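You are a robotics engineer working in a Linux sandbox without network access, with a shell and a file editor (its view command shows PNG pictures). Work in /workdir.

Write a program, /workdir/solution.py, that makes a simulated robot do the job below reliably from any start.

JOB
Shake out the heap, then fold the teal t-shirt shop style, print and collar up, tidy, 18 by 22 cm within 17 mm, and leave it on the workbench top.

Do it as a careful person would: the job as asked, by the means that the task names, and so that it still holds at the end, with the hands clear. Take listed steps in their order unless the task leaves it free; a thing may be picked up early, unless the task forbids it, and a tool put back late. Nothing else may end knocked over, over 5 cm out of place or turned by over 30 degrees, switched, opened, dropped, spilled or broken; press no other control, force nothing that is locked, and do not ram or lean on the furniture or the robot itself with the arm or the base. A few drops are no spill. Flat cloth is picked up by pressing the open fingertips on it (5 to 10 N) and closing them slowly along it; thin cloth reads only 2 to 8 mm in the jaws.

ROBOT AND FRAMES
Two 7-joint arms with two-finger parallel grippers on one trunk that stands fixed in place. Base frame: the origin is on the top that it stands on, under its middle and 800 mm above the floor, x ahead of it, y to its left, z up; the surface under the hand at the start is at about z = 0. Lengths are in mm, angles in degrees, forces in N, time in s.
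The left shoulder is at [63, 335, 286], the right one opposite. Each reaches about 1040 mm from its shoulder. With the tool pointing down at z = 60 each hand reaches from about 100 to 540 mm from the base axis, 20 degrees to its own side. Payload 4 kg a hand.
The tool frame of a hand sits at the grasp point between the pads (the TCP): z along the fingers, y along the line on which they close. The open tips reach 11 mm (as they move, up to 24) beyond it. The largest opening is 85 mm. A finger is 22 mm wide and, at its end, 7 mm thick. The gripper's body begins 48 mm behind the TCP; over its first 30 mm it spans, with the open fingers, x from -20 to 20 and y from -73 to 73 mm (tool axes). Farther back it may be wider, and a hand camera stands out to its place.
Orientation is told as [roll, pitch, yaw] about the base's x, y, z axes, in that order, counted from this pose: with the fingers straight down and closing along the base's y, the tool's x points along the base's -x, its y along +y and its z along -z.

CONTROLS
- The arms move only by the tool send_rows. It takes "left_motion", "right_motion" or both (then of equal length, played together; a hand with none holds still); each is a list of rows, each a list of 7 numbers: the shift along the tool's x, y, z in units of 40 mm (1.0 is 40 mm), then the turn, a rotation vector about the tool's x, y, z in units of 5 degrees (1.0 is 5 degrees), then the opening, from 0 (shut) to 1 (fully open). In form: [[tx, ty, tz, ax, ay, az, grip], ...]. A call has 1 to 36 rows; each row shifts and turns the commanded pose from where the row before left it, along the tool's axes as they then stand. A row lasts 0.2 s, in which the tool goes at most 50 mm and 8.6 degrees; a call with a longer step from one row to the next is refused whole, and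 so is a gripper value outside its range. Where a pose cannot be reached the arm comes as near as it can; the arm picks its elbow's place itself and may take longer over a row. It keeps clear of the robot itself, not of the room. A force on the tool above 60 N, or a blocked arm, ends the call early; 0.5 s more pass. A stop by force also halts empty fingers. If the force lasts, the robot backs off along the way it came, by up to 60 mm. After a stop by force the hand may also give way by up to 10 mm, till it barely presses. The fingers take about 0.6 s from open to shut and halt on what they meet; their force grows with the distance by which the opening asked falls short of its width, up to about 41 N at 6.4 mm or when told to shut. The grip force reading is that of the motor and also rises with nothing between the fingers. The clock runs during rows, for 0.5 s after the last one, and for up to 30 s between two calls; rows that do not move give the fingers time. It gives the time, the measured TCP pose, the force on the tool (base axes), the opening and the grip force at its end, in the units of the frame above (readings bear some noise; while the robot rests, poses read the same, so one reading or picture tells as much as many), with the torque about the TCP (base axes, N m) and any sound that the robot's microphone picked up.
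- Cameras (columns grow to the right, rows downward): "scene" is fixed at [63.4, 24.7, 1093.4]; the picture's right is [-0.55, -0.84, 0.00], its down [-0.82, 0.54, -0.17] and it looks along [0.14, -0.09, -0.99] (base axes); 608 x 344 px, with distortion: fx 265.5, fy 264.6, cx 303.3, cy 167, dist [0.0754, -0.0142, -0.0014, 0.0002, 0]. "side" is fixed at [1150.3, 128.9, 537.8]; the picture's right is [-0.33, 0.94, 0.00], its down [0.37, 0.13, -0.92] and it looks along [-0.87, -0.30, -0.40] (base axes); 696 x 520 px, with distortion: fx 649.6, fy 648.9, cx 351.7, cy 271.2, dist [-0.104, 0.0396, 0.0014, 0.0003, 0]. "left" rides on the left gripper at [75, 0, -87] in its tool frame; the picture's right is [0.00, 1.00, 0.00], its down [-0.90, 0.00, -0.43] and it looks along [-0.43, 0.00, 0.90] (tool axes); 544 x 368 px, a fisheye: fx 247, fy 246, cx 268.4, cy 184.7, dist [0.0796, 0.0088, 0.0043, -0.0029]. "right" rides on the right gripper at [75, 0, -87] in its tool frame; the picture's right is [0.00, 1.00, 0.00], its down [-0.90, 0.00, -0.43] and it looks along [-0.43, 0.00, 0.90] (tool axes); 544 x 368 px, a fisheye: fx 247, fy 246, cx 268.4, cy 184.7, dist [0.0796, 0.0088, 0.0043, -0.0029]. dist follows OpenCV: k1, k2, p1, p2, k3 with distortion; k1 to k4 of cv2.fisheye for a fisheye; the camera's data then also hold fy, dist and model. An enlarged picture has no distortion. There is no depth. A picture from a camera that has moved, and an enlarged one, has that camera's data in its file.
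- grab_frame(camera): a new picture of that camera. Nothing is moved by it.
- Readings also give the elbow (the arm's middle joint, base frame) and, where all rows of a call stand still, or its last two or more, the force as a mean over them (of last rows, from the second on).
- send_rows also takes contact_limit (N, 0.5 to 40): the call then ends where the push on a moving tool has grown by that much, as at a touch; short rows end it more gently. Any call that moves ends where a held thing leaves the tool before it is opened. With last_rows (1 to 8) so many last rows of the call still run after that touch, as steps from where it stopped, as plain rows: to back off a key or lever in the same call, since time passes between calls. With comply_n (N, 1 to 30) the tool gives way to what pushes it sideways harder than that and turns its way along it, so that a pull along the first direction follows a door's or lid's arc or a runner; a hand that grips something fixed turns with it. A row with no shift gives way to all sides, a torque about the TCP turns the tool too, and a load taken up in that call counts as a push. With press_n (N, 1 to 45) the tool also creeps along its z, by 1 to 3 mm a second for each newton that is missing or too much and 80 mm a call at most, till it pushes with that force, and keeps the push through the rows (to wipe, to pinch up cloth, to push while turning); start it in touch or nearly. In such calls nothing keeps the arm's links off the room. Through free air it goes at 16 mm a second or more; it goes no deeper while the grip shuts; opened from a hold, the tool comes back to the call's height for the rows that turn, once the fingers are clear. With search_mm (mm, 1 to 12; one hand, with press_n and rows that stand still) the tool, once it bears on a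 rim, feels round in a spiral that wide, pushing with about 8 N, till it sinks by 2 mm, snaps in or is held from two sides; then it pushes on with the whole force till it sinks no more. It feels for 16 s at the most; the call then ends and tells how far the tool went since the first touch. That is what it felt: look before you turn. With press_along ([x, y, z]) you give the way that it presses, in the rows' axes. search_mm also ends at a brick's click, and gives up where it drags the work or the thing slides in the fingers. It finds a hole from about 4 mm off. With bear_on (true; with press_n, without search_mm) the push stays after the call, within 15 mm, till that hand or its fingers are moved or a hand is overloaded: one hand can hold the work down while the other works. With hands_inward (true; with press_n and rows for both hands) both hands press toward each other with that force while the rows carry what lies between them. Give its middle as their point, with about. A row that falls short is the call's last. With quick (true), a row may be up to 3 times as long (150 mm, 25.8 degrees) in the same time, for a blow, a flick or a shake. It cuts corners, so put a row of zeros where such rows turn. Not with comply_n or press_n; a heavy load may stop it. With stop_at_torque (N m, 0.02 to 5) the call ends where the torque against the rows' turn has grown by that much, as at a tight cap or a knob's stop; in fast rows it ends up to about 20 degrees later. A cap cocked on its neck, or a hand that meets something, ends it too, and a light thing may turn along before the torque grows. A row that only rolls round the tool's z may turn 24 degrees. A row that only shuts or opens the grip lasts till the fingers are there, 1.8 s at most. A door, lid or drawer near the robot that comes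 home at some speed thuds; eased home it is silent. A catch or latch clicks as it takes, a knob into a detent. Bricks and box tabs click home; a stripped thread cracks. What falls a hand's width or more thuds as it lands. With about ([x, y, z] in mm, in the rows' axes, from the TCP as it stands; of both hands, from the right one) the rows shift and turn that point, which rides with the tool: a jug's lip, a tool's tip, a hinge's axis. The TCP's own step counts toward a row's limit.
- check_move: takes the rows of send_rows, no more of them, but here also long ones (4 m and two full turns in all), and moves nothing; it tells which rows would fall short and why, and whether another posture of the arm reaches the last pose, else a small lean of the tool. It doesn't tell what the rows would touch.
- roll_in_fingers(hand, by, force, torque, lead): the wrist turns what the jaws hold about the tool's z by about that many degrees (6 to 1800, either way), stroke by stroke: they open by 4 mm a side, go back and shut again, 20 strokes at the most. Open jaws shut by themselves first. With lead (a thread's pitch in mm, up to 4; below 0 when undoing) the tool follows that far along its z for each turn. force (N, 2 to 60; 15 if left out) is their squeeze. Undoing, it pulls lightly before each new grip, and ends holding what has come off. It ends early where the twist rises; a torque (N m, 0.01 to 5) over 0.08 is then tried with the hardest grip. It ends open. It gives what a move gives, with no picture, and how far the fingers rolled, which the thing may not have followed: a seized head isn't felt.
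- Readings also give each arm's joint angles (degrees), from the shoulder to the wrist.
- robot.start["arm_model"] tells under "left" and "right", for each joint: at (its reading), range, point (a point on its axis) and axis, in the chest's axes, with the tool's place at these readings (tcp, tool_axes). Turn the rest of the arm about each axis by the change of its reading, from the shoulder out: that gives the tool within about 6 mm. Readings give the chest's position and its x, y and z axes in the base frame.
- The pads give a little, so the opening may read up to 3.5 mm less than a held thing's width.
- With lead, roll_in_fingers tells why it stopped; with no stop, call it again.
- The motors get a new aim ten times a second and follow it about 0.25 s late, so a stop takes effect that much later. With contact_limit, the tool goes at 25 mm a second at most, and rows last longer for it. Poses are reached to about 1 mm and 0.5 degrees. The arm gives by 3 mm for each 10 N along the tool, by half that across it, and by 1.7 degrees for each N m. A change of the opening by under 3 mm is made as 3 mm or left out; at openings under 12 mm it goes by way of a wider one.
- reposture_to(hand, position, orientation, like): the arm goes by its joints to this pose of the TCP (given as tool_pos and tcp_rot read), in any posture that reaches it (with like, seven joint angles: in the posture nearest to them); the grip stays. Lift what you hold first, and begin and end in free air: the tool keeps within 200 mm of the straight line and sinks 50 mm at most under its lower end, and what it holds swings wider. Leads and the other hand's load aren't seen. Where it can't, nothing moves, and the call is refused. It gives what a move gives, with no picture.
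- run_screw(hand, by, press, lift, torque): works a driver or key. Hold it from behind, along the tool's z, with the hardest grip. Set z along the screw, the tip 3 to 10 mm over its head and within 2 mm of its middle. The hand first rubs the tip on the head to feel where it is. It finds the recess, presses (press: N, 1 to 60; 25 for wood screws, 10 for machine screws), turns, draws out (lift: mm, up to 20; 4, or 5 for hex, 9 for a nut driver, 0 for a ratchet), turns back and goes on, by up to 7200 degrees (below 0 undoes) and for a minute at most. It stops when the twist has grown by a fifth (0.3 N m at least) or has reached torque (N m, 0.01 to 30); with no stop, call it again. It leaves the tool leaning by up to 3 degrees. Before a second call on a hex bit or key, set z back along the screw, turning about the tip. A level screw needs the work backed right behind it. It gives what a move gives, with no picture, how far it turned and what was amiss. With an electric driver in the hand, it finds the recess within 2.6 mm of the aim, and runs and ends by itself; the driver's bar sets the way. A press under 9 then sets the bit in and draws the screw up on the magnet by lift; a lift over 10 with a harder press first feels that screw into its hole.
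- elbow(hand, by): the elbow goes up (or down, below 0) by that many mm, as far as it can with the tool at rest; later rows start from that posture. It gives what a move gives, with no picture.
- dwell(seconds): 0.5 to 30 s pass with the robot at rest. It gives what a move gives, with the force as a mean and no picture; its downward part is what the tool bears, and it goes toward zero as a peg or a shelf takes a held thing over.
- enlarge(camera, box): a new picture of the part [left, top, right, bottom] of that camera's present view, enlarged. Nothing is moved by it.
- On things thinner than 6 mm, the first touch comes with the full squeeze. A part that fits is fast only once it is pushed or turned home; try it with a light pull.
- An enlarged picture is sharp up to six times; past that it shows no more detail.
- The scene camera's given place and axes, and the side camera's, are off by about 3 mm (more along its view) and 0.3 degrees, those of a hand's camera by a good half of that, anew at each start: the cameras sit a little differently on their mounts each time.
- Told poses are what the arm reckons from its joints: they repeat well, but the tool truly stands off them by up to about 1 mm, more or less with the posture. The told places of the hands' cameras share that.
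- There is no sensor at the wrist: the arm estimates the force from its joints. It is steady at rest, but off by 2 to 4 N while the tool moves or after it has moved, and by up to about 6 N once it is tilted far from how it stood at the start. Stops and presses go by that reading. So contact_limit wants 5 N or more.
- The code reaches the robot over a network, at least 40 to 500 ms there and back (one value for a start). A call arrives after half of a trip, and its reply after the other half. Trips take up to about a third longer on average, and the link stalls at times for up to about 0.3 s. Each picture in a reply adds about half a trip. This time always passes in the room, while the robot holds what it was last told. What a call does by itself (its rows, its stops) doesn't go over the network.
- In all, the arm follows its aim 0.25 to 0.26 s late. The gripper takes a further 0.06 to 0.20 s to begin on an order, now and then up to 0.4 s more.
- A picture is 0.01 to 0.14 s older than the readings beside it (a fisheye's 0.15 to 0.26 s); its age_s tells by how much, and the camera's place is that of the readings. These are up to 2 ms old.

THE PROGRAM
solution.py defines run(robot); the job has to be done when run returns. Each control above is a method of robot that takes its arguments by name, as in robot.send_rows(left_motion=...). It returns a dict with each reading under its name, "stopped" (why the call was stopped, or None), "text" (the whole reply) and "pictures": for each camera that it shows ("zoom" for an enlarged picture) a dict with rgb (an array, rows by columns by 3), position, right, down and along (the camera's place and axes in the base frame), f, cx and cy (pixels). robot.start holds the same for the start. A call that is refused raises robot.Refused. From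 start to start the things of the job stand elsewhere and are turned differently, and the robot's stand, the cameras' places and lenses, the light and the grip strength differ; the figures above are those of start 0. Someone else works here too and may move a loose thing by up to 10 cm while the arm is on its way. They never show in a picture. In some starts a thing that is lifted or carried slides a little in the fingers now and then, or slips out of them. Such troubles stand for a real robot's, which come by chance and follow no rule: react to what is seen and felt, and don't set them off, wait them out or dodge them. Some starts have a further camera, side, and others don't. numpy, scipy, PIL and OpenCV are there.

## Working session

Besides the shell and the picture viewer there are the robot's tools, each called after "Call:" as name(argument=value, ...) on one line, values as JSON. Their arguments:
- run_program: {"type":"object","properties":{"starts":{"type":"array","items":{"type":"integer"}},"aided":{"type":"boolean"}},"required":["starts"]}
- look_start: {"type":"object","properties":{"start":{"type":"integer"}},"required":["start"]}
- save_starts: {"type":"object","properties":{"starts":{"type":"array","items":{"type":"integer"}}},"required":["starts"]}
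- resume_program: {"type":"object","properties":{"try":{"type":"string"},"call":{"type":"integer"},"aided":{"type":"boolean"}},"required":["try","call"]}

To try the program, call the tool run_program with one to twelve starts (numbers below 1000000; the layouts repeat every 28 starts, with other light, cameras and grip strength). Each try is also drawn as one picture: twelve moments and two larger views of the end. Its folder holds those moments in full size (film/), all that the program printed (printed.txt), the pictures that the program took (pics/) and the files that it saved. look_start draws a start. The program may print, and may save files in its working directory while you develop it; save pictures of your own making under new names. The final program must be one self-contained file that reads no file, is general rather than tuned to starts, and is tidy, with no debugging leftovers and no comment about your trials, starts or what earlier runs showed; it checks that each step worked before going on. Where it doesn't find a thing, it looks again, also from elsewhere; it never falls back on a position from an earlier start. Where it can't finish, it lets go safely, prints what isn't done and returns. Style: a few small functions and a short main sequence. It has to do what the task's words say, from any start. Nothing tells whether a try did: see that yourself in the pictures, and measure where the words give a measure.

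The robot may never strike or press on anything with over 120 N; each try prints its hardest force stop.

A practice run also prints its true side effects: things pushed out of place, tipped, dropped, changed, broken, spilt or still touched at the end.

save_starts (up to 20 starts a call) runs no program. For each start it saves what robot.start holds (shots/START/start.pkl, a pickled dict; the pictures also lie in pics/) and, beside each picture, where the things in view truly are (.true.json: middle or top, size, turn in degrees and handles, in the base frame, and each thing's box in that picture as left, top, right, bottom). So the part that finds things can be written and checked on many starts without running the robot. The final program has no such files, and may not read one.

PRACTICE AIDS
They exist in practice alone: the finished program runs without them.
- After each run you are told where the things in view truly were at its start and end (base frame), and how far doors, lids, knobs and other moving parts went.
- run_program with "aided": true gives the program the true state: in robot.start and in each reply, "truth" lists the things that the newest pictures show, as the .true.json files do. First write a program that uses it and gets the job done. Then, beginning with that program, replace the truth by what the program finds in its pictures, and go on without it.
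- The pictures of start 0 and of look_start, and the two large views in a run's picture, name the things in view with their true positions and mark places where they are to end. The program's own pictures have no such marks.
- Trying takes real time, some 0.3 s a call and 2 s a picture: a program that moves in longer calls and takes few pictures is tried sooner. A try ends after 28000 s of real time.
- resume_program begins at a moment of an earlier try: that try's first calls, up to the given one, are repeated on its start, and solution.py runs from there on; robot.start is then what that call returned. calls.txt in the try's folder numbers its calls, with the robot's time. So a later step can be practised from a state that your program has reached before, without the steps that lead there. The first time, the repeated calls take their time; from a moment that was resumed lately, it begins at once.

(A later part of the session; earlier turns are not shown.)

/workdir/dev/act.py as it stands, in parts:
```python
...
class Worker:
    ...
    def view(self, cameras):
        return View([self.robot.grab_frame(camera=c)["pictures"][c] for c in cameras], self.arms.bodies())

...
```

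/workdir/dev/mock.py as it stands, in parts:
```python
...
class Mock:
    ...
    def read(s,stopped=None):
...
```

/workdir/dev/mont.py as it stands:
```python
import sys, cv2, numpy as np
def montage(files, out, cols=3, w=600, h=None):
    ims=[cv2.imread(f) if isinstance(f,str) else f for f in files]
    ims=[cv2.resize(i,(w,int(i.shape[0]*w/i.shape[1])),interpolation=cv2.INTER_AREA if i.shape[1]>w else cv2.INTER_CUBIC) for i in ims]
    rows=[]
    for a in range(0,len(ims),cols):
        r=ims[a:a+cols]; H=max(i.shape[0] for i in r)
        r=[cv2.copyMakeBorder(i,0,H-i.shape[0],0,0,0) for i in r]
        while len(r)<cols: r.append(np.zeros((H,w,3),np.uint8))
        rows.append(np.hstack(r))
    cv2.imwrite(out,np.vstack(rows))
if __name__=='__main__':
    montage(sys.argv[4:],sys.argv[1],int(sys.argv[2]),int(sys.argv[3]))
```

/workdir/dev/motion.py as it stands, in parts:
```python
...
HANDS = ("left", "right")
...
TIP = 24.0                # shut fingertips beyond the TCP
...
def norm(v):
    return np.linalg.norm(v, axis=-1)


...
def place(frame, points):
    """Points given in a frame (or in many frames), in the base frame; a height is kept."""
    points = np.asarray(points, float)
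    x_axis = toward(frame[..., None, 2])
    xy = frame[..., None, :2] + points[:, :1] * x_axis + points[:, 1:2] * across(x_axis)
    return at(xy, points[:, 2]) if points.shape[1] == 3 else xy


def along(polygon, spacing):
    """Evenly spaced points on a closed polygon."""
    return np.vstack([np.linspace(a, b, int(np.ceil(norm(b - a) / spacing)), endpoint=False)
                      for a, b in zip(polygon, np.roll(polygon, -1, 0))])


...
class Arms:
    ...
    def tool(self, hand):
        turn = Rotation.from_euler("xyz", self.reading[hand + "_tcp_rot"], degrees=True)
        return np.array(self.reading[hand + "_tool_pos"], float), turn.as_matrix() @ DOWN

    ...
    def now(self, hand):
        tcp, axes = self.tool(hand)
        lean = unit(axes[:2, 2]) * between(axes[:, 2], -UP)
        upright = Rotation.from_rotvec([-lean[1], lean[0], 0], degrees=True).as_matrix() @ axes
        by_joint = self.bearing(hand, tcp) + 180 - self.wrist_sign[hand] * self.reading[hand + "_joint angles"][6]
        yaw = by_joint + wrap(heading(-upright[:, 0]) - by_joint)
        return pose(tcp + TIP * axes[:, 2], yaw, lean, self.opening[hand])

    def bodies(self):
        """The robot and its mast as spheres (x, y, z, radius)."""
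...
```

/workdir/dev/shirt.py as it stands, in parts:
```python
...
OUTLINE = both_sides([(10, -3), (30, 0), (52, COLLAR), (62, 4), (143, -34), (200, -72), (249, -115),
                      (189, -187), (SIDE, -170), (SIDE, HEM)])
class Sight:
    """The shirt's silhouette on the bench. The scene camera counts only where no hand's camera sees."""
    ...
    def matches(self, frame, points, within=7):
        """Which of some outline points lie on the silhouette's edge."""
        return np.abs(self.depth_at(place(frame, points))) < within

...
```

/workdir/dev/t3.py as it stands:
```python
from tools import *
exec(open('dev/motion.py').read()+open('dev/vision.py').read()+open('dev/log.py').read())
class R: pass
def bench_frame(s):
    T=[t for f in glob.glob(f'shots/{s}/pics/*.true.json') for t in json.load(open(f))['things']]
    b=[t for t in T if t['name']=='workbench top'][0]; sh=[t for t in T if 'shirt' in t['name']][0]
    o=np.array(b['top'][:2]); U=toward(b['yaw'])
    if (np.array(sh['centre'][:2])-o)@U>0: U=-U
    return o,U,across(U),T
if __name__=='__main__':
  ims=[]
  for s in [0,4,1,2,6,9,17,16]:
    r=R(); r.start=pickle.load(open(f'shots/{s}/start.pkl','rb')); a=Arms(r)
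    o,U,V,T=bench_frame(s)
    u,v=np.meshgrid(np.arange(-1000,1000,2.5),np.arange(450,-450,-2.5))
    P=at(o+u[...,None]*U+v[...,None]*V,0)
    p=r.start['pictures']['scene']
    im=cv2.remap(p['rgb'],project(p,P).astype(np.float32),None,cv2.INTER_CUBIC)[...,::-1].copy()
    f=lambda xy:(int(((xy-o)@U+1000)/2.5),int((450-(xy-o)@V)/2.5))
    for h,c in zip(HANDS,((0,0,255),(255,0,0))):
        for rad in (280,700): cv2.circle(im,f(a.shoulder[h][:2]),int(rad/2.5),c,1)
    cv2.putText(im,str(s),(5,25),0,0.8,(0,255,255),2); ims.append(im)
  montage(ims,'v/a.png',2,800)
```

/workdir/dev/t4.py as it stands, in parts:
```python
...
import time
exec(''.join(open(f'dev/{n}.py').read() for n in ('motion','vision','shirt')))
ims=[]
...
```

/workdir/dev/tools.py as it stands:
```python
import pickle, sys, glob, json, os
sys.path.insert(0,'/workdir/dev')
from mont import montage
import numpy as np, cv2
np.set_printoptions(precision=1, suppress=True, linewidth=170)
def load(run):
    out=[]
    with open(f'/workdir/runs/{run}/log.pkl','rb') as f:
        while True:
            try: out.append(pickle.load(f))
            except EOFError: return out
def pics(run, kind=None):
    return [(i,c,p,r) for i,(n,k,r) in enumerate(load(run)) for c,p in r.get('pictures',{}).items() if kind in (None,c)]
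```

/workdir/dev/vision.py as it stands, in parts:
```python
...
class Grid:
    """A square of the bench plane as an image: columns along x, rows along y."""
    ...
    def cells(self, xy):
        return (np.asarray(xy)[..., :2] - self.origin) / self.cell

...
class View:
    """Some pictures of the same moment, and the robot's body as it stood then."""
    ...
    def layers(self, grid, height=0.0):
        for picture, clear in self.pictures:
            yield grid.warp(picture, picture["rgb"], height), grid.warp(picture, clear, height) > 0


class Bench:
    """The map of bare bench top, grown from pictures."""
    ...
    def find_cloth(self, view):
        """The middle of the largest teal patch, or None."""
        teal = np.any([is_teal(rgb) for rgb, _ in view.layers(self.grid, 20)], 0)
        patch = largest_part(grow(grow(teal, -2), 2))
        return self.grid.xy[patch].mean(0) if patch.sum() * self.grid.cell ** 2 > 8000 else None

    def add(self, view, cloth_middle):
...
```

Call:
run_program(starts=[0,3,4,10,2,15,19,16,26,18,6], aided=true)

```text
start 0: the program ran to its end; ended at 170 s after 79 calls; force stops 0; side effects: none; picture: runs/006_start0/film.png
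truly, at the start (base frame, mm): workbench top top [11.0, -46.0, 0.0], turned 135.0 degrees; teal t-shirt middle [549.0, -244.0, 32.0], its own corners (two of the hem, then the upper outer ends) [[594.0, -179.0, 1.0], [555.0, -241.0, 1.0], [440.0, -222.0, 1.0], [643.0, -248.0, 1.0]], the middle of its top edge [479.0, -296.0, 5.0], 21% lying open; test block middle [527.0, -520.0, 34.0], turned 123.0 degrees; short bolt middle [425.0, -623.0, 70.0], turned 143.0 degrees; bench scale tare button middle [646.0, -588.0, 19.0], slid to -0.0 (shut 0.0, open 2.0); test block middle [435.0, -640.0, 34.0], turned 143.0 degrees; bench scale middle [624.0, -688.0, 9.0], turned 135.0 degrees
truly, at the end (base frame, mm): workbench top top [11.0, -46.0, 0.0], turned 135.0 degrees; teal t-shirt middle [271.0, -346.0, 10.0], its own corners (two of the hem, then the upper outer ends) [[353.0, -506.0, 2.0], [362.0, -361.0, 25.0], [192.0, -88.0, 3.0], [260.0, -500.0, 10.0]], the middle of its top edge [366.0, -278.0, 12.0], 45% lying open; sash bolt middle [192.0, -790.0, 236.0], slid to -0.0 (shut 0.0, open 22.0); short bolt middle [425.0, -623.0, 70.0], turned 143.0 degrees; test block middle [435.0, -640.0, 34.0], turned 143.0 degrees; sash lever middle [213.0, -806.0, 117.0], turned to -0.0 degrees (shut 0.0, open 80.0); test block middle [527.0, -520.0, 34.0], turned 123.0 degrees
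truly, parts that move: bench scale tare button slides from 0 (shut) to 2 (open) mm: -0 at the start, -0 to -0 on the way, -0 at the end; sash bolt slides from 0 (shut) to 22 (open) mm: -0 at the start, -0 to -0 on the way, -0 at the end; sash lever turns from 0 (shut) to 80 (open) degrees: -0 at the start, -0 to -0 on the way, -0 at the end; gauge slider slides from 0 (shut) to 130 (open) mm: 0 at the start, 0 to 0 on the way, 0 at the end; vise release button slides from 0 (shut) to 6 (open) mm: -0 at the start, -0 to -0 on the way, -0 at the end; vise jaw slides from 0 (shut) to 97 (open) mm: 61.6 at the start, 61.6 to 61.6 on the way, 61.6 at the end; vise handle turns from 0 (shut) to 360 (open) degrees: 0 at the start, 0 to 0 on the way, 0 at the end
variant 0 hem
Starting a step over: a hand fell short of its aim
Starting a step over: a hand fell short of its aim
Starting a step over: a hand fell short of its aim

start 3: the program ran to its end; ended at 372 s after 133 calls; force stops 0; side effects: none; picture: runs/006_start3/film.png
truly, at the start (base frame, mm): workbench top top [11.0, -46.0, 0.0], turned 135.0 degrees; teal t-shirt middle [582.0, -325.0, 32.0], its own corners (two of the hem, then the upper outer ends) [[654.0, -291.0, 1.0], [589.0, -326.0, 1.0], [499.0, -252.0, 1.0], [662.0, -376.0, 1.0]], the middle of its top edge [495.0, -335.0, 5.0], 21% lying open; test block middle [527.0, -520.0, 34.0], turned 123.0 degrees; short bolt middle [425.0, -623.0, 70.0], turned 143.0 degrees; bench scale tare button middle [646.0, -588.0, 19.0], slid to -0.0 (shut 0.0, open 2.0); test block middle [435.0, -640.0, 34.0], turned 143.0 degrees; bench scale middle [624.0, -688.0, 9.0], turned 135.0 degrees
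truly, at the end (base frame, mm): workbench top top [11.0, -46.0, 0.0], turned 135.0 degrees; teal t-shirt middle [326.0, -139.0, 13.0], its own corners (two of the hem, then the upper outer ends) [[176.0, -189.0, 4.0], [330.0, -77.0, 13.0], [293.0, -97.0, 12.0], [225.0, -211.0, 8.0]], the middle of its top edge [317.0, -63.0, 32.0], 33% lying open; short bolt middle [425.0, -623.0, 70.0], turned 143.0 degrees; sash bolt middle [192.0, -790.0, 236.0], slid to -0.0 (shut 0.0, open 22.0)
truly, parts that move: bench scale tare button slides from 0 (shut) to 2 (open) mm: -0 at the start, -0 to -0 on the way, -0 at the end; vise handle turns from 0 (shut) to 360 (open) degrees: 0 at the start, 0 to 0 on the way, 0 at the end; sash lever turns from 0 (shut) to 80 (open) degrees: -0 at the start, -0 to -0 on the way, -0 at the end; vise jaw slides from 0 (shut) to 97 (open) mm: 61.6 at the start, 61.6 to 61.6 on the way, 61.6 at the end; vise release button slides from 0 (shut) to 6 (open) mm: -0 at the start, -0 to -0 on the way, -0 at the end; sash bolt slides from 0 (shut) to 22 (open) mm: -0 at the start, -0 to -0 on the way, -0 at the end; gauge slider slides from 0 (shut) to 130 (open) mm: 0 at the start, 0 to 0 on the way, 0 at the end
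variant 0 shoulders
Starting a step over: stopped in row 13 (right hand): the arm was blocked (upper arm on something outside); the commanded pose is now the measured one
Starting a step over: stopped in row 14 (right hand): the arm was blocked (upper arm on something outside); the commanded pose is now the measured one
the fingers closed on nothing

start 4: the program ran to its end; ended at 244 s after 95 calls; force stops 0; side effects: none; picture: runs/006_start4/film.png
truly, at the start (base frame, mm): workbench top top [-60.0, 25.0, 0.0], turned 135.0 degrees; teal t-shirt middle [496.0, -242.0, 32.0], its own corners (two of the hem, then the upper outer ends) [[540.0, -176.0, 1.0], [502.0, -239.0, 1.0], [387.0, -222.0, 1.0], [590.0, -244.0, 1.0]], the middle of its top edge [427.0, -296.0, 5.0], 20% lying open; test block middle [456.0, -449.0, 34.0], turned 123.0 degrees; short bolt middle [355.0, -553.0, 70.0], turned 143.0 degrees; bench scale tare button middle [576.0, -518.0, 19.0], slid to -0.0 (shut 0.0, open 2.0); test block middle [364.0, -569.0, 34.0], turned 143.0 degrees; bench scale middle [554.0, -617.0, 9.0], turned 135.0 degrees
truly, at the end (base frame, mm): workbench top top [-60.0, 25.0, 0.0], turned 135.0 degrees; teal t-shirt middle [254.0, -200.0, 6.0], its own corners (two of the hem, then the upper outer ends) [[452.0, -34.0, 2.0], [465.0, -342.0, 12.0], [179.0, -429.0, 1.0], [154.0, 21.0, 14.0]], the middle of its top edge [132.0, -201.0, 7.0], 79% lying open
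truly, parts that move: bench scale tare button slides from 0 (shut) to 2 (open) mm: -0 at the start, -0 to -0 on the way, -0 at the end; sash bolt slides from 0 (shut) to 22 (open) mm: -0 at the start, -0 to -0 on the way, -0 at the end; gauge slider slides from 0 (shut) to 130 (open) mm: 0 at the start, 0 to 0 on the way, 0 at the end; sash lever turns from 0 (shut) to 80 (open) degrees: -0 at the start, -0 to -0 on the way, -0 at the end; vise release button slides from 0 (shut) to 6 (open) mm: -0 at the start, -0 to -0 on the way, -0 at the end; vise jaw slides from 0 (shut) to 97 (open) mm: 61.6 at the start, 61.6 to 61.6 on the way, 61.6 at the end; vise handle turns from 0 (shut) to 360 (open) degrees: 0 at the start, 0 to 0 on the way, 0 at the end
variant 0 hem
Starting a step over: stopped in row 12 (right hand): the arm was blocked (upper arm on something outside); the commanded pose is now the measured one

start 10: the program crashed; ended at 255 s after 112 calls; force stops 0; side effects: tee on the floor; picture: runs/006_start10/film.png
truly, at the start (base frame, mm): workbench top top [-60.0, 25.0, 0.0], turned 135.0 degrees; teal t-shirt middle [481.0, -174.0, 32.0], its own corners (two of the hem, then the upper outer ends) [[521.0, -105.0, 1.0], [487.0, -170.0, 1.0], [371.0, -160.0, 1.0], [575.0, -170.0, 1.0]], the middle of its top edge [415.0, -231.0, 5.0], 21% lying open; test block middle [456.0, -449.0, 34.0], turned 123.0 degrees; short bolt middle [355.0, -553.0, 70.0], turned 143.0 degrees; bench scale tare button middle [576.0, -518.0, 19.0], slid to -0.0 (shut 0.0, open 2.0); test block middle [364.0, -569.0, 34.0], turned 143.0 degrees; bench scale middle [554.0, -617.0, 9.0], turned 135.0 degrees
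truly, at the end (base frame, mm): workbench top top [-60.0, 25.0, 0.0], turned 135.0 degrees; teal t-shirt middle [646.0, 134.0, -787.0], its own corners (two of the hem, then the upper outer ends) [[811.0, 279.0, -796.0], [660.0, 236.0, -762.0], [456.0, -39.0, -790.0], [730.0, 175.0, -798.0]], the middle of its top edge [679.0, 22.0, -791.0], 41% lying open
truly, parts that move: bench scale tare button slides from 0 (shut) to 2 (open) mm: -0 at the start, -0 to -0 on the way, -0 at the end; sash bolt slides from 0 (shut) to 22 (open) mm: -0 at the start, -0 to -0 on the way, -0 at the end; gauge slider slides from 0 (shut) to 130 (open) mm: 0 at the start, 0 to 0 on the way, 0 at the end; sash lever turns from 0 (shut) to 80 (open) degrees: -0 at the start, -0 to -0 on the way, -0 at the end; vise release button slides from 0 (shut) to 6 (open) mm: -0 at the start, -0 to -0 on the way, -0 at the end
variant 30 shoulders
Starting a step over: a hand fell short of its aim
Traceback (most recent call last):
  File "solution.py", line 896, in run
    sight, frame = flatten(worker, worker.survey(), 5)
                   ~~~~~~~^^^^^^^^^^^^^^^^^^^^^^^^^^^^
  File "solution.py", line 889, in flatten
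    sight = worker.look()
  File "solution.py", line 671, in look
    raise Trouble("the shirt is not to be seen")
<run_path>.Trouble: the shirt is not to be seen

start 2: the program ran to its end; ended at 379 s after 127 calls; force stops 0; side effects: none; picture: runs/006_start2/film.png
truly, at the start (base frame, mm): workbench top top [378.0, 414.0, 0.0], turned 45.0 degrees; teal t-shirt middle [123.0, -67.0, 32.0], its own corners (two of the hem, then the upper outer ends) [[180.0, -122.0, 1.0], [125.0, -74.0, 1.0], [162.0, 36.0, 1.0], [104.0, -160.0, 1.0]], the middle of its top edge [83.0, 10.0, 5.0], 21% lying open; parts bin middle [339.0, 596.0, 38.0], turned 43.0 degrees; vise release button middle [182.0, 557.0, 48.0], slid to -0.0 (shut 0.0, open 6.0)
truly, at the end (base frame, mm): workbench top top [378.0, 414.0, 0.0], turned 45.0 degrees; teal t-shirt middle [362.0, 100.0, 12.0], its own corners (two of the hem, then the upper outer ends) [[449.0, -17.0, 8.0], [300.0, 77.0, 11.0], [284.0, 158.0, 20.0], [461.0, 71.0, 19.0]], the middle of its top edge [287.0, 36.0, 15.0], 35% lying open
truly, parts that move: vise release button slides from 0 (shut) to 6 (open) mm: -0 at the start, -0 to -0 on the way, -0 at the end; bench scale tare button slides from 0 (shut) to 2 (open) mm: -0 at the start, -0 to -0 on the way, -0 at the end; gauge slider slides from 0 (shut) to 130 (open) mm: 0 at the start, 0 to 0 on the way, 0 at the end; sash bolt slides from 0 (shut) to 22 (open) mm: -0 at the start, -0 to -0 on the way, -0 at the end; sash lever turns from 0 (shut) to 80 (open) degrees: -0 at the start, -0 to -0 on the way, -0 at the end; vise handle turns from 0 (shut) to 360 (open) degrees: 0 at the start, 0 to 0 on the way, 0 at the end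; vise jaw slides from 0 (shut) to 97 (open) mm: 61.6 at the start, 61.6 to 61.6 on the way, 61.6 at the end
variant 0 hem
the fingers closed on nothing

start 15: the program ran to its end; ended at 188 s after 81 calls; force stops 0; side effects: none; picture: runs/006_start15/film.png
truly, at the start (base frame, mm): workbench top top [-60.0, 25.0, 0.0], turned 135.0 degrees; teal t-shirt middle [419.0, -230.0, 32.0], its own corners (two of the hem, then the upper outer ends) [[491.0, -197.0, 1.0], [426.0, -230.0, 1.0], [337.0, -156.0, 1.0], [498.0, -281.0, 1.0]], the middle of its top edge [332.0, -239.0, 5.0], 21% lying open; test block middle [456.0, -449.0, 34.0], turned 123.0 degrees; short bolt middle [355.0, -553.0, 70.0], turned 143.0 degrees; test block middle [364.0, -569.0, 34.0], turned 143.0 degrees; bench scale tare button middle [576.0, -518.0, 19.0], slid to -0.0 (shut 0.0, open 2.0)
truly, at the end (base frame, mm): workbench top top [-60.0, 25.0, 0.0], turned 135.0 degrees; teal t-shirt middle [259.0, -222.0, 8.0], its own corners (two of the hem, then the upper outer ends) [[460.0, -372.0, 4.0], [446.0, -80.0, 14.0], [180.0, -6.0, 14.0], [198.0, -446.0, 4.0]], the middle of its top edge [165.0, -215.0, 2.0], 72% lying open; short bolt middle [355.0, -553.0, 70.0], turned 143.0 degrees; test block middle [456.0, -449.0, 34.0], turned 123.0 degrees; test block middle [364.0, -569.0, 34.0], turned 143.0 degrees; sash bolt middle [121.0, -719.0, 236.0], slid to -0.0 (shut 0.0, open 22.0)
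truly, parts that move: bench scale tare button slides from 0 (shut) to 2 (open) mm: -0 at the start, -0 to -0 on the way, -0 at the end; sash bolt slides from 0 (shut) to 22 (open) mm: -0 at the start, -0 to -0 on the way, -0 at the end; gauge slider slides from 0 (shut) to 130 (open) mm: 0 at the start, 0 to 0 on the way, 0 at the end; sash lever turns from 0 (shut) to 80 (open) degrees: -0 at the start, -0 to -0 on the way, -0 at the end; vise release button slides from 0 (shut) to 6 (open) mm: -0 at the start, -0 to -0 on the way, -0 at the end; vise jaw slides from 0 (shut) to 97 (open) mm: 61.6 at the start, 61.6 to 61.6 on the way, 61.6 at the end
variant 30 shoulders
Starting a step over: a hand fell short of its aim
Starting a step over: a hand fell short of its aim
Starting a step over: a hand fell short of its aim
Starting a step over: a hand fell short of its aim

start 19: the program ran to its end; ended at 193 s after 79 calls; force stops 0; side effects: none; picture: runs/006_start19/film.png
truly, at the start (base frame, mm): workbench top top [11.0, -46.0, 0.0], turned 135.0 degrees; teal t-shirt middle [513.0, -303.0, 32.0], its own corners (two of the hem, then the upper outer ends) [[574.0, -251.0, 1.0], [520.0, -301.0, 1.0], [414.0, -253.0, 1.0], [603.0, -331.0, 1.0]], the middle of its top edge [432.0, -335.0, 5.0], 21% lying open; test block middle [527.0, -520.0, 34.0], turned 123.0 degrees; short bolt middle [425.0, -623.0, 70.0], turned 143.0 degrees; test block middle [435.0, -640.0, 34.0], turned 143.0 degrees; bench scale tare button middle [646.0, -588.0, 19.0], slid to -0.0 (shut 0.0, open 2.0)
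truly, at the end (base frame, mm): workbench top top [11.0, -46.0, 0.0], turned 135.0 degrees; teal t-shirt middle [311.0, -302.0, 7.0], its own corners (two of the hem, then the upper outer ends) [[273.0, -496.0, 15.0], [371.0, -351.0, 16.0], [199.0, -81.0, 3.0], [490.0, -411.0, 1.0]], the middle of its top edge [412.0, -167.0, 9.0], 64% lying open
truly, parts that move: bench scale tare button slides from 0 (shut) to 2 (open) mm: -0 at the start, -0 to -0 on the way, -0 at the end; sash bolt slides from 0 (shut) to 22 (open) mm: -0 at the start, -0 to -0 on the way, -0 at the end; sash lever turns from 0 (shut) to 80 (open) degrees: -0 at the start, -0 to -0 on the way, -0 at the end; gauge slider slides from 0 (shut) to 130 (open) mm: 0 at the start, 0 to 0 on the way, 0 at the end; vise release button slides from 0 (shut) to 6 (open) mm: -0 at the start, -0 to -0 on the way, -0 at the end; vise jaw slides from 0 (shut) to 97 (open) mm: 61.6 at the start, 61.6 to 61.6 on the way, 61.6 at the end; vise handle turns from 0 (shut) to 360 (open) degrees: 0 at the start, 0 to 0 on the way, 0 at the end
variant 0 shoulders
Starting a step over: a hand fell short of its aim
Starting a step over: a hand fell short of its aim
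Starting a step over: a hand fell short of its aim

start 16: the program ran to its end; ended at 116 s after 62 calls; force stops 0; side effects: none; picture: runs/006_start16/film.png
truly, at the start (base frame, mm): workbench top top [187.0, 11.0, 0.0], turned -135.0 degrees; teal t-shirt middle [368.0, 545.0, 32.0], its own corners (two of the hem, then the upper outer ends) [[307.0, 596.0, 1.0], [365.0, 552.0, 1.0], [336.0, 439.0, 1.0], [380.0, 639.0, 1.0]], the middle of its top edge [413.0, 471.0, 5.0], 21% lying open; long bolt middle [480.0, -93.0, 89.0], turned -135.0 degrees; vise release button middle [384.0, -133.0, 48.0], slid to -0.0 (shut 0.0, open 6.0); test block middle [498.0, -86.0, 43.0], turned -135.0 degrees; vise jaw middle [467.0, -119.0, 33.0], slid to 61.6 (shut 0.0, open 97.0); parts bin middle [227.0, -172.0, 38.0], turned -137.0 degrees; vise handle middle [338.0, -247.0, 47.0], turned to 0.0 degrees (shut 0.0, open 360.0); test block middle [661.0, 527.0, 34.0], turned -147.0 degrees; bench scale tare button middle [730.0, 646.0, 19.0], slid to -0.0 (shut 0.0, open 2.0); short bolt middle [765.0, 426.0, 70.0], turned -127.0 degrees
truly, at the end (base frame, mm): workbench top top [187.0, 11.0, 0.0], turned -135.0 degrees; teal t-shirt middle [368.0, 545.0, 32.0], its own corners (two of the hem, then the upper outer ends) [[307.0, 596.0, 1.0], [365.0, 552.0, 1.0], [336.0, 439.0, 1.0], [380.0, 639.0, 1.0]], the middle of its top edge [413.0, 471.0, 5.0], 21% lying open
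truly, parts that move: vise release button slides from 0 (shut) to 6 (open) mm: -0 at the start, -0 to -0 on the way, -0 at the end; vise jaw slides from 0 (shut) to 97 (open) mm: 61.6 at the start, 61.6 to 61.6 on the way, 61.6 at the end; vise handle turns from 0 (shut) to 360 (open) degrees: 0 at the start, 0 to 0 on the way, 0 at the end; bench scale tare button slides from 0 (shut) to 2 (open) mm: -0 at the start, -0 to -0 on the way, -0 at the end
variant 0 hem
Starting a step over: a hand fell short of its aim
Starting a step over: a hand fell short of its aim
Starting a step over: a hand fell short of its aim
Starting a step over: a hand fell short of its aim
Starting a step over: a hand fell short of its aim

start 26: the program ran to its end; ended at 180 s after 81 calls; force stops 0; side effects: none; picture: runs/006_start26/film.png
truly, at the start (base frame, mm): workbench top top [-60.0, 25.0, 0.0], turned 135.0 degrees; teal t-shirt middle [531.0, -237.0, 32.0], its own corners (two of the hem, then the upper outer ends) [[591.0, -185.0, 1.0], [538.0, -235.0, 1.0], [431.0, -189.0, 1.0], [621.0, -264.0, 1.0]], the middle of its top edge [450.0, -270.0, 5.0], 20% lying open; test block middle [456.0, -449.0, 34.0], turned 123.0 degrees; bench scale tare button middle [576.0, -518.0, 19.0], slid to -0.0 (shut 0.0, open 2.0); short bolt middle [355.0, -553.0, 70.0], turned 143.0 degrees; bench scale middle [554.0, -617.0, 9.0], turned 135.0 degrees; test block middle [364.0, -569.0, 34.0], turned 143.0 degrees
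truly, at the end (base frame, mm): workbench top top [-60.0, 25.0, 0.0], turned 135.0 degrees; teal t-shirt middle [376.0, -334.0, 11.0], its own corners (two of the hem, then the upper outer ends) [[457.0, -566.0, 12.0], [415.0, -362.0, 16.0], [203.0, -152.0, 1.0], [572.0, -399.0, 2.0]], the middle of its top edge [434.0, -180.0, 2.0], 56% lying open
truly, parts that move: bench scale tare button slides from 0 (shut) to 2 (open) mm: -0 at the start, -0 to -0 on the way, -0 at the end; vise release button slides from 0 (shut) to 6 (open) mm: -0 at the start, -0 to -0 on the way, -0 at the end; sash bolt slides from 0 (shut) to 22 (open) mm: -0 at the start, -0 to -0 on the way, -0 at the end; gauge slider slides from 0 (shut) to 130 (open) mm: 0 at the start, 0 to 0 on the way, 0 at the end; sash lever turns from 0 (shut) to 80 (open) degrees: -0 at the start, -0 to -0 on the way, -0 at the end; vise jaw slides from 0 (shut) to 97 (open) mm: 61.6 at the start, 61.6 to 61.6 on the way, 61.6 at the end
variant 30 hem
Starting a step over: a hand fell short of its aim
Starting a step over: a hand fell short of its aim
Starting a step over: a hand fell short of its aim
Starting a step over: a hand fell short of its aim

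start 18: the program ran to its end; ended at 257 s after 96 calls; force stops 1, the hardest at 60 N; side effects: none; picture: runs/006_start18/film.png
truly, at the start (base frame, mm): workbench top top [-60.0, 25.0, 0.0], turned 135.0 degrees; teal t-shirt middle [528.0, -258.0, 32.0], its own corners (two of the hem, then the upper outer ends) [[588.0, -207.0, 1.0], [535.0, -257.0, 1.0], [429.0, -209.0, 1.0], [618.0, -286.0, 1.0]], the middle of its top edge [447.0, -291.0, 5.0], 21% lying open; test block middle [456.0, -449.0, 34.0], turned 123.0 degrees; short bolt middle [355.0, -553.0, 70.0], turned 143.0 degrees; bench scale tare button middle [576.0, -518.0, 19.0], slid to -0.0 (shut 0.0, open 2.0); test block middle [364.0, -569.0, 34.0], turned 143.0 degrees
truly, at the end (base frame, mm): workbench top top [-60.0, 25.0, 0.0], turned 135.0 degrees; teal t-shirt middle [466.0, -184.0, 1.0], its own corners (two of the hem, then the upper outer ends) [[213.0, -128.0, 2.0], [435.0, 75.0, -2.0], [656.0, -159.0, -68.0], [478.0, -330.0, 24.0]], the middle of its top edge [585.0, -343.0, 2.0], 83% lying open; test block middle [441.0, -448.0, 34.0], turned 140.0 degrees; short bolt middle [355.0, -553.0, 70.0], turned 143.0 degrees
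truly, parts that move: bench scale tare button slides from 0 (shut) to 2 (open) mm: -0 at the start, -0 to -0 on the way, -0 at the end; sash bolt slides from 0 (shut) to 22 (open) mm: -0 at the start, -0 to -0 on the way, -0 at the end; gauge slider slides from 0 (shut) to 130 (open) mm: 0 at the start, 0 to 0 on the way, 0 at the end; sash lever turns from 0 (shut) to 80 (open) degrees: -0 at the start, -0 to -0 on the way, -0 at the end; vise release button slides from 0 (shut) to 6 (open) mm: -0 at the start, -0 to -0 on the way, -0 at the end; vise jaw slides from 0 (shut) to 97 (open) mm: 61.6 at the start, 61.6 to 61.6 on the way, 61.6 at the end
variant 30 hem
Starting a step over: a hand fell short of its aim
Starting a step over: stopped in row 4 (right hand): the force on the tool passed its limit at 60 N (the readings are from after the stop); the commanded pose is now the measured one

start 6: the program ran to its end; ended at 227 s after 85 calls; force stops 0; side effects: none; picture: runs/006_start6/film.png
truly, at the start (base frame, mm): workbench top top [275.0, 240.0, 0.0], turned -90.0 degrees; teal t-shirt middle [77.0, 850.0, 32.0], its own corners (two of the hem, then the upper outer ends) [[-2.0, 856.0, 1.0], [71.0, 854.0, 1.0], [113.0, 745.0, 1.0], [34.0, 934.0, 1.0]], the middle of its top edge [157.0, 815.0, 5.0], 21% lying open; parts bin middle [432.0, 139.0, 38.0], turned -92.0 degrees; long bolt middle [555.0, 374.0, 89.0], turned -90.0 degrees; test block middle [563.0, 391.0, 43.0], turned -90.0 degrees; vise handle middle [564.0, 164.0, 47.0], turned to 0.0 degrees (shut 0.0, open 360.0); vise jaw middle [564.0, 346.0, 33.0], slid to 61.6 (shut 0.0, open 97.0); vise release button middle [516.0, 277.0, 48.0], slid to -0.0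 (shut 0.0, open 6.0); sash bolt middle [673.0, 894.0, 236.0], slid to -0.0 (shut 0.0, open 22.0); parts bin middle [364.0, -340.0, 38.0], turned -90.0 degrees; short bolt middle [390.0, 942.0, 70.0], turned -82.0 degrees; medium bolt middle [352.0, -326.0, 8.0], turned -8.0 degrees
truly, at the end (base frame, mm): workbench top top [275.0, 240.0, 0.0], turned -90.0 degrees; teal t-shirt middle [275.0, 93.0, 10.0], its own corners (two of the hem, then the upper outer ends) [[274.0, 359.0, 2.0], [384.0, 182.0, 41.0], [419.0, -56.0, 19.0], [110.0, 78.0, 1.0]], the middle of its top edge [257.0, 18.0, 12.0], 57% lying open; long bolt middle [555.0, 374.0, 89.0], turned -90.0 degrees; vise release button middle [516.0, 277.0, 48.0], slid to -0.0 (shut 0.0, open 6.0)
truly, parts that move: vise handle turns from 0 (shut) to 360 (open) degrees: 0 at the start, 0 to 0 on the way, 0 at the end; vise jaw slides from 0 (shut) to 97 (open) mm: 61.6 at the start, 61.6 to 61.6 on the way, 61.6 at the end; vise release button slides from 0 (shut) to 6 (open) mm: -0 at the start, -0 to -0 on the way, -0 at the end; sash bolt slides from 0 (shut) to 22 (open) mm: -0 at the start, -0 to -0 on the way, -0 at the end; bench scale tare button slides from 0 (shut) to 2 (open) mm: -0 at the start, -0 to -0 on the way, -0 at the end
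variant 30 hem
Starting a step over: a hand fell short of its aim
Starting a step over: a hand fell short of its aim
```

```bash
cd /workdir; cat > dev/short.py <<'E'
from tools import *
exec(open('dev/motion.py').read())
for run in sys.argv[1:]:
    L=load(run); class_=type('R',(),{'start':L[0][2]}); a=Arms(class_)
    for i,(n,k,r) in enumerate(L[1:],1):
        if n=='send_rows':
            for h in HANDS:
                if h+'_motion' not in k: continue
                p,A=a.tool(h); p0=a.now(h); q0=a.reading[h+'_joint angles']
                for row in k[h+'_motion']:
                    row=np.array(row); p=p+A@row[:3]*40; A=A@Rotation.from_rotvec(row[3:6]*5,degrees=True).as_matrix()
                e=norm(p-r[h+'_tool_pos'])
                if (e>20 and 'contact_limit' not in k):
                    txt=' | '.join(l for l in r['text'].split('\n') if not l.startswith(('left_','right_','chest','time_s')))
                    print(run[4:],i,h[0],'from',p0[:3].round(),'aim',(p+TIP*A[:,2]).round(),'at',np.round(r[h+'_tool_pos']),'q0',np.round(q0),'q',np.round(r[h+'_joint angles']),len(k[h+'_motion']),txt[:130])
        a.reading.update(r)
E
python3 dev/short.py 006_start0 006_start3 006_start4 006_start15 006_start16 006_start10| sed 's/\. */ /g' | cut -c1-330 | head -30; grep -h REFUSED runs/006*/log.txt | cut -c1-220 | head
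```

```text
start0 49 l from [ 293 -124 430 ] aim [-159 70 300 ] at [ 20 -7 376 ] q0 [66 10 2 72 1 76 -3 ] q [ 83 -0 -19 94 6 80 -1 ] 12 left hand out of reach, approached as far as the arm can: row 8 (row 8: the arm would meet the robot's body; short by 35 0 mm and 
start0 58 l from [ 243 -150 430 ] aim [-159 70 300 ] at [ 15 -22 381 ] q0 [63 12 -3 70 -4 77 14 ] q [ 80 1 -21 93 4 79 7 ] 11 left hand out of reach, approached as far as the arm can: row 7 (row 7: the arm would meet the robot's body; short by 35 0 mm and 
start0 67 l from [ 242 -150 430 ] aim [-159 70 300 ] at [ 14 -23 379 ] q0 [63 12 -4 70 -4 77 14 ] q [ 79 1 -22 93 5 79 7 ] 11 left hand out of reach, approached as far as the arm can: row 7 (row 7: the arm would meet the robot's body; short by 33 0 mm and 
start3 67 r from [ 372 -406 430 ] aim [-159 -69 300 ] at [ -22 -157 358 ] q0 [-47 6 -14 78 -19 104 109 ] q [-12 -58 -27 111 -29 118 98 ] 15 right joints allow a turn about the tool's z of: [270 0, -170 0] | the right upper arm leant on something, up to 34 N | stops so f
start3 76 r from [ 385 -439 431 ] aim [-159 -69 300 ] at [ -23 -161 353 ] q0 [-50 10 -17 73 -18 106 110 ] q [-12 -58 -27 112 -29 118 99 ] 16 right joints allow a turn about the tool's z of: [270 0, -170 0] | the right upper arm leant on something, up to 30 N | hardest pr
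start4 85 r from [ 355 -362 430 ] aim [-158 -70 300 ] at [ -11 -154 358 ] q0 [-39 6 -15 78 -17 108 120 ] q [-14 -56 -27 112 -29 117 104 ] 14 right joints allow a turn about the tool's z of: [280 0, -200 0] | the right upper arm leant on something, up to 31 N | stops so f
start15 42 l from [174 -3 20 ] aim [129 -6 170 ] at [149 -5 42 ] q0 [ 119 41 31 127 23 21 -114 ] q [  64 53 -53 124 75 70 -168 ] 10 left hand out of reach, approached as far as the arm can: row 4 (row 4: the arm would meet the robot's body; short by 10 0 mm and 
start15 42 r from [ 187 -447 10 ] aim [ 143 -449 160 ] at [ 162 -460 42 ] q0 [-75 37 -9 138 -18 28 72 ] q [-78 35 -7 138 -15 32 74 ] 10 left hand out of reach, approached as far as the arm can: row 4 (row 4: the arm would meet the robot's body; short by 10 0 mm and 
start15 51 l from [371 54 430 ] aim [-159 70 300 ] at [ -9 67 360 ] q0 [ 12 14 -17 68 -18 98 89 ] q [ 26 -19 -54 104 -17 84 50 ] 13 left hand out of reach, approached as far as the arm can: row 10 (row 10: the arm would meet the robot's body; short by 28 0 mm an
start15 60 l from [330 -54 430 ] aim [-159 70 300 ] at [-14 36 365 ] q0 [ 39 11 -4 71 -17 86 56 ] q [ 62 -5 -38 100 -3 79 22 ] 12 left hand out of reach, approached as far as the arm can: row 9 (row 9: the arm would meet the robot's body; short by 24 0 mm and 
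start15 69 l from [331 -55 430 ] aim [-159 70 300 ] at [-11 34 362 ] q0 [ 39 12 -4 71 -17 86 57 ] q [ 63 -5 -38 100 -2 79 20 ] 12 left hand out of reach, approached as far as the arm can: row 9 (row 9: the arm would meet the robot's body; short by 27 0 mm and 
start16 13 r from [326 301 430 ] aim [-159 -70 300 ] at [  7 55 370 ] q0 [60 32 -6 44 -5 76 16 ] q [ 82 5 -22 90 7 77 8 ] 15 right hand out of reach, approached as far as the arm can: row 10 (row 10: the arm would meet the robot's body; short by 8 0 mm an
start16 22 r from [325 308 430 ] aim [-159 -70 300 ] at [  7 55 368 ] q0 [61 33 -6 41 -4 77 14 ] q [ 82 6 -21 91 7 77 8 ] 15 right hand out of reach, approached as far as the arm can: row 10 (row 10: the arm would meet the robot's body; short by 6 0 mm an
start16 31 r from [324 308 429 ] aim [-159 -70 300 ] at [  7 56 368 ] q0 [61 34 -6 41 -4 77 14 ] q [ 82 5 -22 91 7 76 8 ] 15 right hand out of reach, approached as far as the arm can: row 10 (row 10: the arm would meet the robot's body; short by 6 0 mm an
start16 40 r from [325 308 429 ] aim [-159 -70 300 ] at [  5 57 369 ] q0 [61 33 -6 42 -4 77 15 ] q [ 82 6 -22 90 7 77 8 ] 15 right hand out of reach, approached as far as the arm can: row 10 (row 10: the arm would meet the robot's body; short by 6 0 mm an
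start16 49 r from [325 308 430 ] aim [-159 -70 300 ] at [  4 58 368 ] q0 [62 33 -5 41 -4 77 15 ] q [ 83 6 -21 90 7 76 8 ] 15 right hand out of reach, approached as far as the arm can: row 10 (row 10: the arm would meet the robot's body; short by 6 0 mm an
start10 42 l from [181 91 10 ] aim [139 74 160 ] at [146 78 31 ] q0 [ 122 44 36 135 9 21 -121 ] q [  97 40 -4 131 49 37 -167 ] 10 left hand out of reach, approached as far as the arm can: row 5 (row 5: the arm would meet the robot's body; short by 20 0 mm and 
start10 42 r from [ 366 -374 11 ] aim [ 324 -391 161 ] at [ 323 -397 35 ] q0 [-46 36 -26 138 -22 5 91 ] q [-48 34 -21 138 -18 12 93 ] 10 left hand out of reach, approached as far as the arm can: row 5 (row 5: the arm would meet the robot's body; short by 20 0 mm and 
REFUSED reposture_to left [459. -99. 452.] it found no way there; nothing moved
REFUSED reposture_to left [-159.   69.  324.] it found no way there; nothing moved
REFUSED reposture_to left [-159.   69.  324.] it found no way there; nothing moved
REFUSED reposture_to left [-159.   69.  324.] it found no way there; nothing moved
REFUSED reposture_to left [328. -90. 452.] it found no way there; nothing moved
REFUSED reposture_to left [-159.   69.  324.] it found no way there; nothing moved
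REFUSED reposture_to left [-159.   69.  324.] it found no way there; nothing moved
REFUSED reposture_to left [-159.   69.  324.] it found no way there; nothing moved
REFUSED reposture_to right [-160.  -69.  324.] it found no way there; nothing moved
REFUSED reposture_to right [-160.  -69.  324.] it found no way there; nothing moved
```

```bash
cd /workdir && cat > dev/sights.py <<'E'
from tools import *
exec(''.join(open(f'dev/{n}.py').read() for n in ('motion','vision','shirt')))
def sight_of(f):
    text,pictures,mid,frame,truth,n=pickle.load(open(f,'rb')); v=View([],None); v.pictures=pictures
    return Sight(v,mid),v,text,frame,truth,n
def draw(f,half=330,overlay=True):
    s,v,text,frame,truth,n=sight_of(f)
    g=Grid(s.middle,2*half,2*half/400); acc=np.zeros((g.count,g.count,3)); w=np.zeros((g.count,g.count,1))
    for (rgb,clear),(p,_) in zip(v.layers(g,4),v.pictures):
        k=clear[...,None]*(1 if p.get('model')=='fisheye' else .01); acc+=k*rgb; w+=k
    im=(acc/(w+1e-9)).astype(np.uint8)[...,::-1].copy()
    if overlay and frame is not None and not text.startswith('rect'):
        pts=along(OUTLINE,12); m=s.matches(frame,pts)
        for q,k in zip(g.cells(place(frame,pts)),m): cv2.circle(im,tuple(q.astype(int)),1,(0,255,0) if k else (0,0,255),-1)
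    im=np.ascontiguousarray(np.rot90(im[::-1]))
    words=text.split()
    t=(f"{words[3]} {words[5]} {words[-1][:5]}" if words[0]=='area' else text[:24])
    cv2.putText(im,f"{f.split('start')[1].split('/')[0]} #{n} {t}",(4,22),0,0.75,(0,255,255),2)
    return im
if __name__=='__main__':
    cols=int(sys.argv[1]); ims=[]
    for run in sys.argv[2:]:
        run,_,sel=run.partition(':'); fs=sorted(glob.glob(f'runs/{run}/sight*.pkl'))
        if sel: fs=eval(f'fs[{sel}]')
        row=[draw(f) for f in fs]; ims+=row+[np.zeros_like(row[0])]*(-len(row)%cols)
    montage(ims,'v/a.png',cols,1700//cols)
E
rm -f v/a.png; python3 dev/sights.py 8 006_start3:1: 006_start4:1: 006_start2:1: 006_start10:1: 006_start18:1: 006_start15:1: 006_start6:1:
```

```text
(no output)
```

View /workdir/v/a.png

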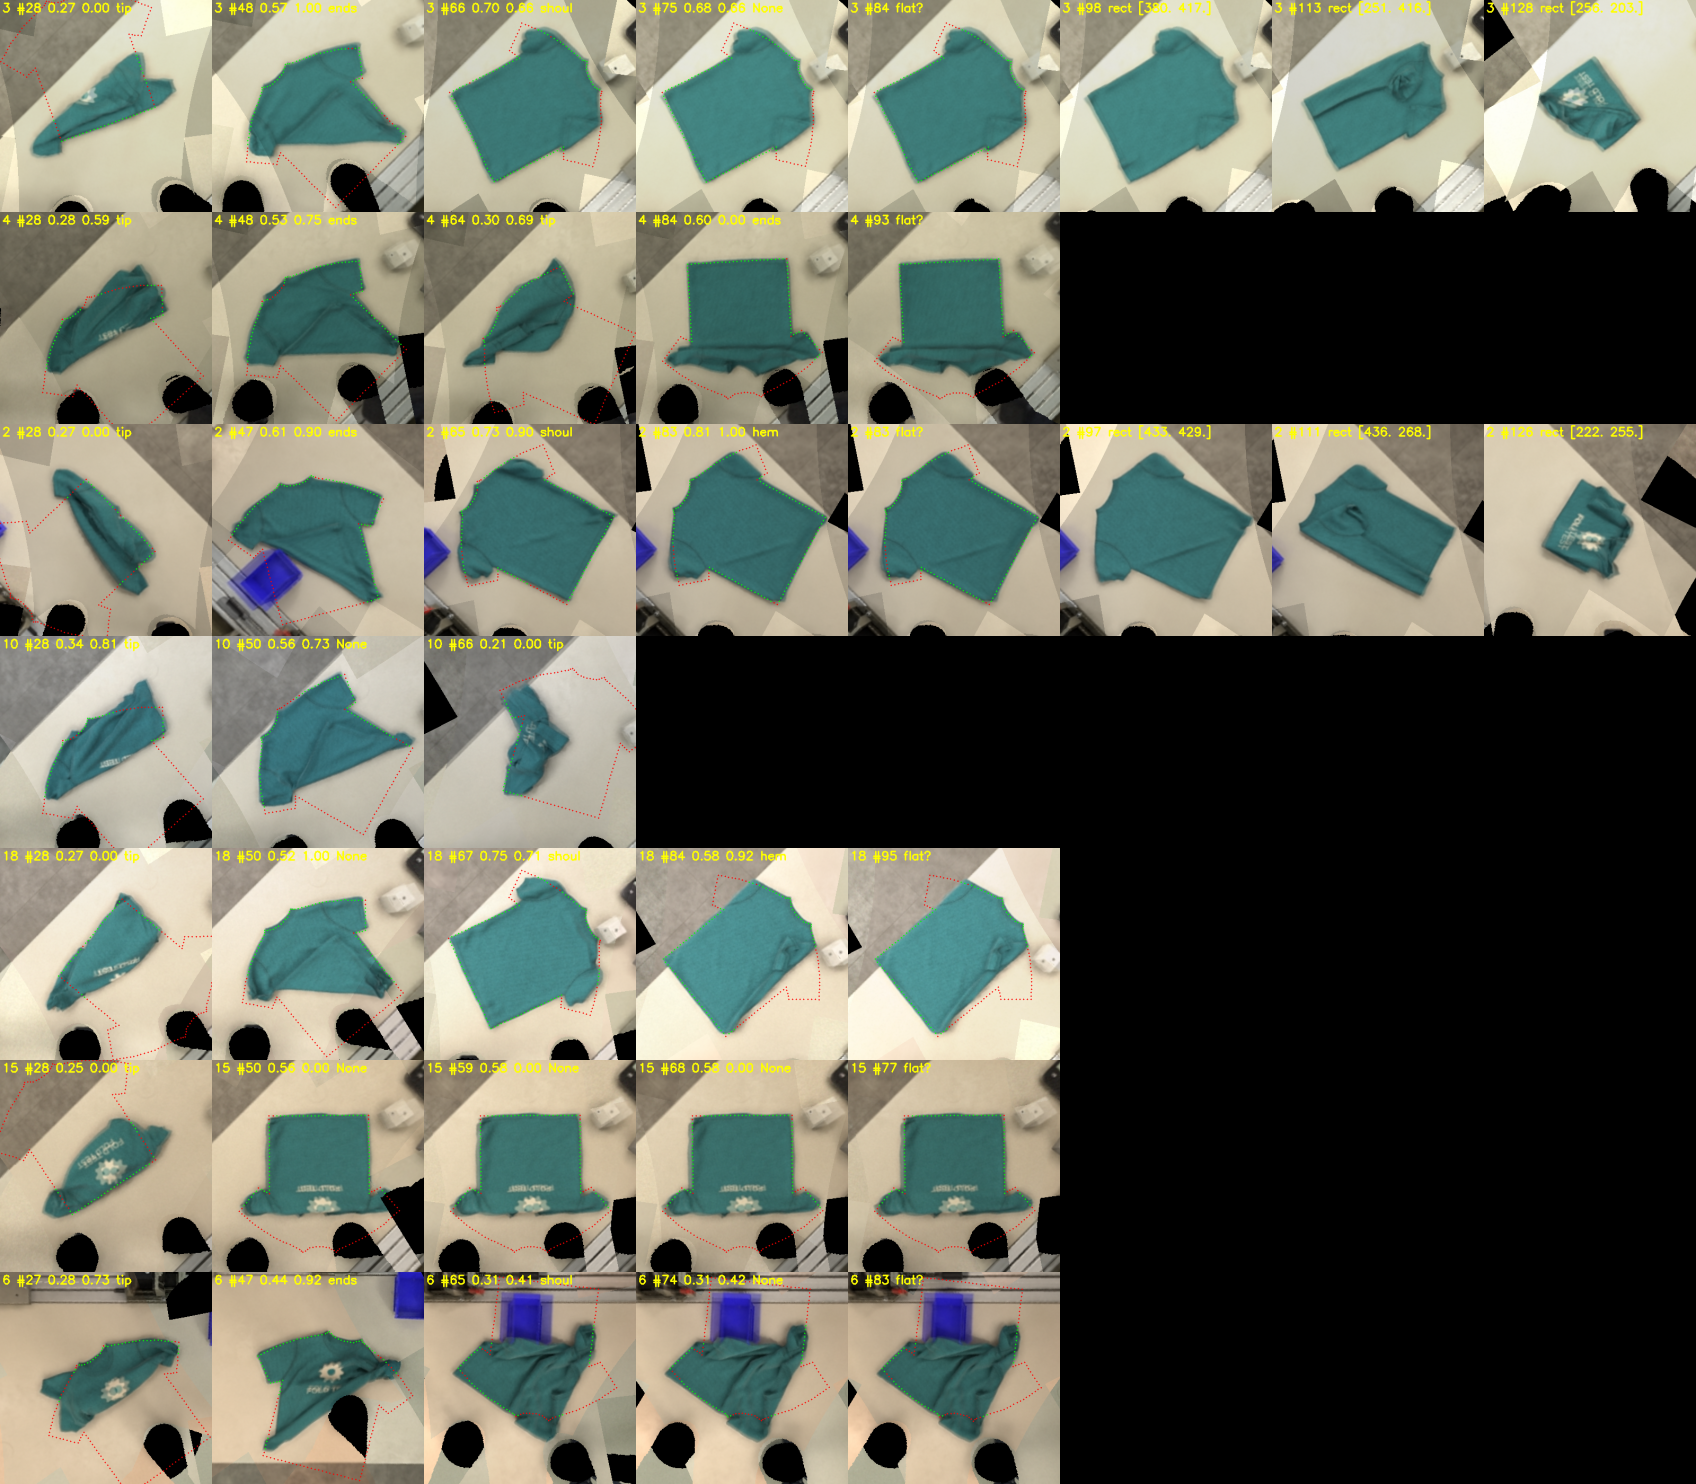

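```bash
cd /workdir && cat > dev/t5.py <<'E'
from tools import *
exec(''.join(open(f'dev/{n}.py').read() for n in ('motion','vision','shirt')))
from t3 import bench_frame
ims=[]
for run in sys.argv[1:]:
    L=load(run); R=type('R',(),{'start':L[0][2]}); a=Arms(R); n=int(run.split('start')[1]); o,U,V,_=bench_frame(n%28)
    b=Bench(); first=View([R.start['pictures'][c] for c in ('scene','left','right')],a.bodies()); c=b.find_cloth(first); b.add(first,c)
    views=[]; cur=[]
    for nm,k,r in L[1:]+[('x',{},{})]:
        if nm=='grab_frame' and k['camera']!='side': cur.append(r['pictures'][k['camera']])
        else:
            if cur: views.append(View(cur,a.bodies())); cur=[]
            a.reading.update(r)
    u,v=np.meshgrid(np.arange(-1000,800,4),np.arange(450,-650,-4)); P=o+u[...,None]*U+v[...,None]*V
    true=(abs(u)<980)&(v>-360)&(v<215)
    def shot(t):
        f=b.grid.read(b.free,P); im=np.zeros(f.shape+(3,),np.uint8); im[true]=90; im[f&true]=(0,200,0); im[f&~true]=(0,0,255)
        cv2.putText(im,f'{n} {t}',(5,25),0,0.8,(0,255,255),2); ims.append(im)
    shot('start')
    for i,vw in enumerate(views):
        c2=b.find_cloth(vw); c=c if c2 is None else c2; b.add(vw,c)
        if i in (1,len(views)-1): shot(i)
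montage(ims,'v/a.png',6,280)
E
sed -i 's/^exec(open.*/exec(open("dev\/motion.py").read()+open("dev\/vision.py").read())/' dev/t3.py
rm -f v/a.png; python3 dev/t5.py 006_start{0,3,4,10,2,15,19,16,26,18,6}; rm -f v/b.png; python3 dev/mont.py v/b.png 4 420 $(ls runs/006_start2/pics/*side.png | tail -n +2) $(ls runs/006_start2/pics/*zoom.png) $(ls runs/006_start18/pics/*side.png | tail -n +2) $(ls runs/006_start18/pics/*zoom.png)
```

```text
(no output)
```

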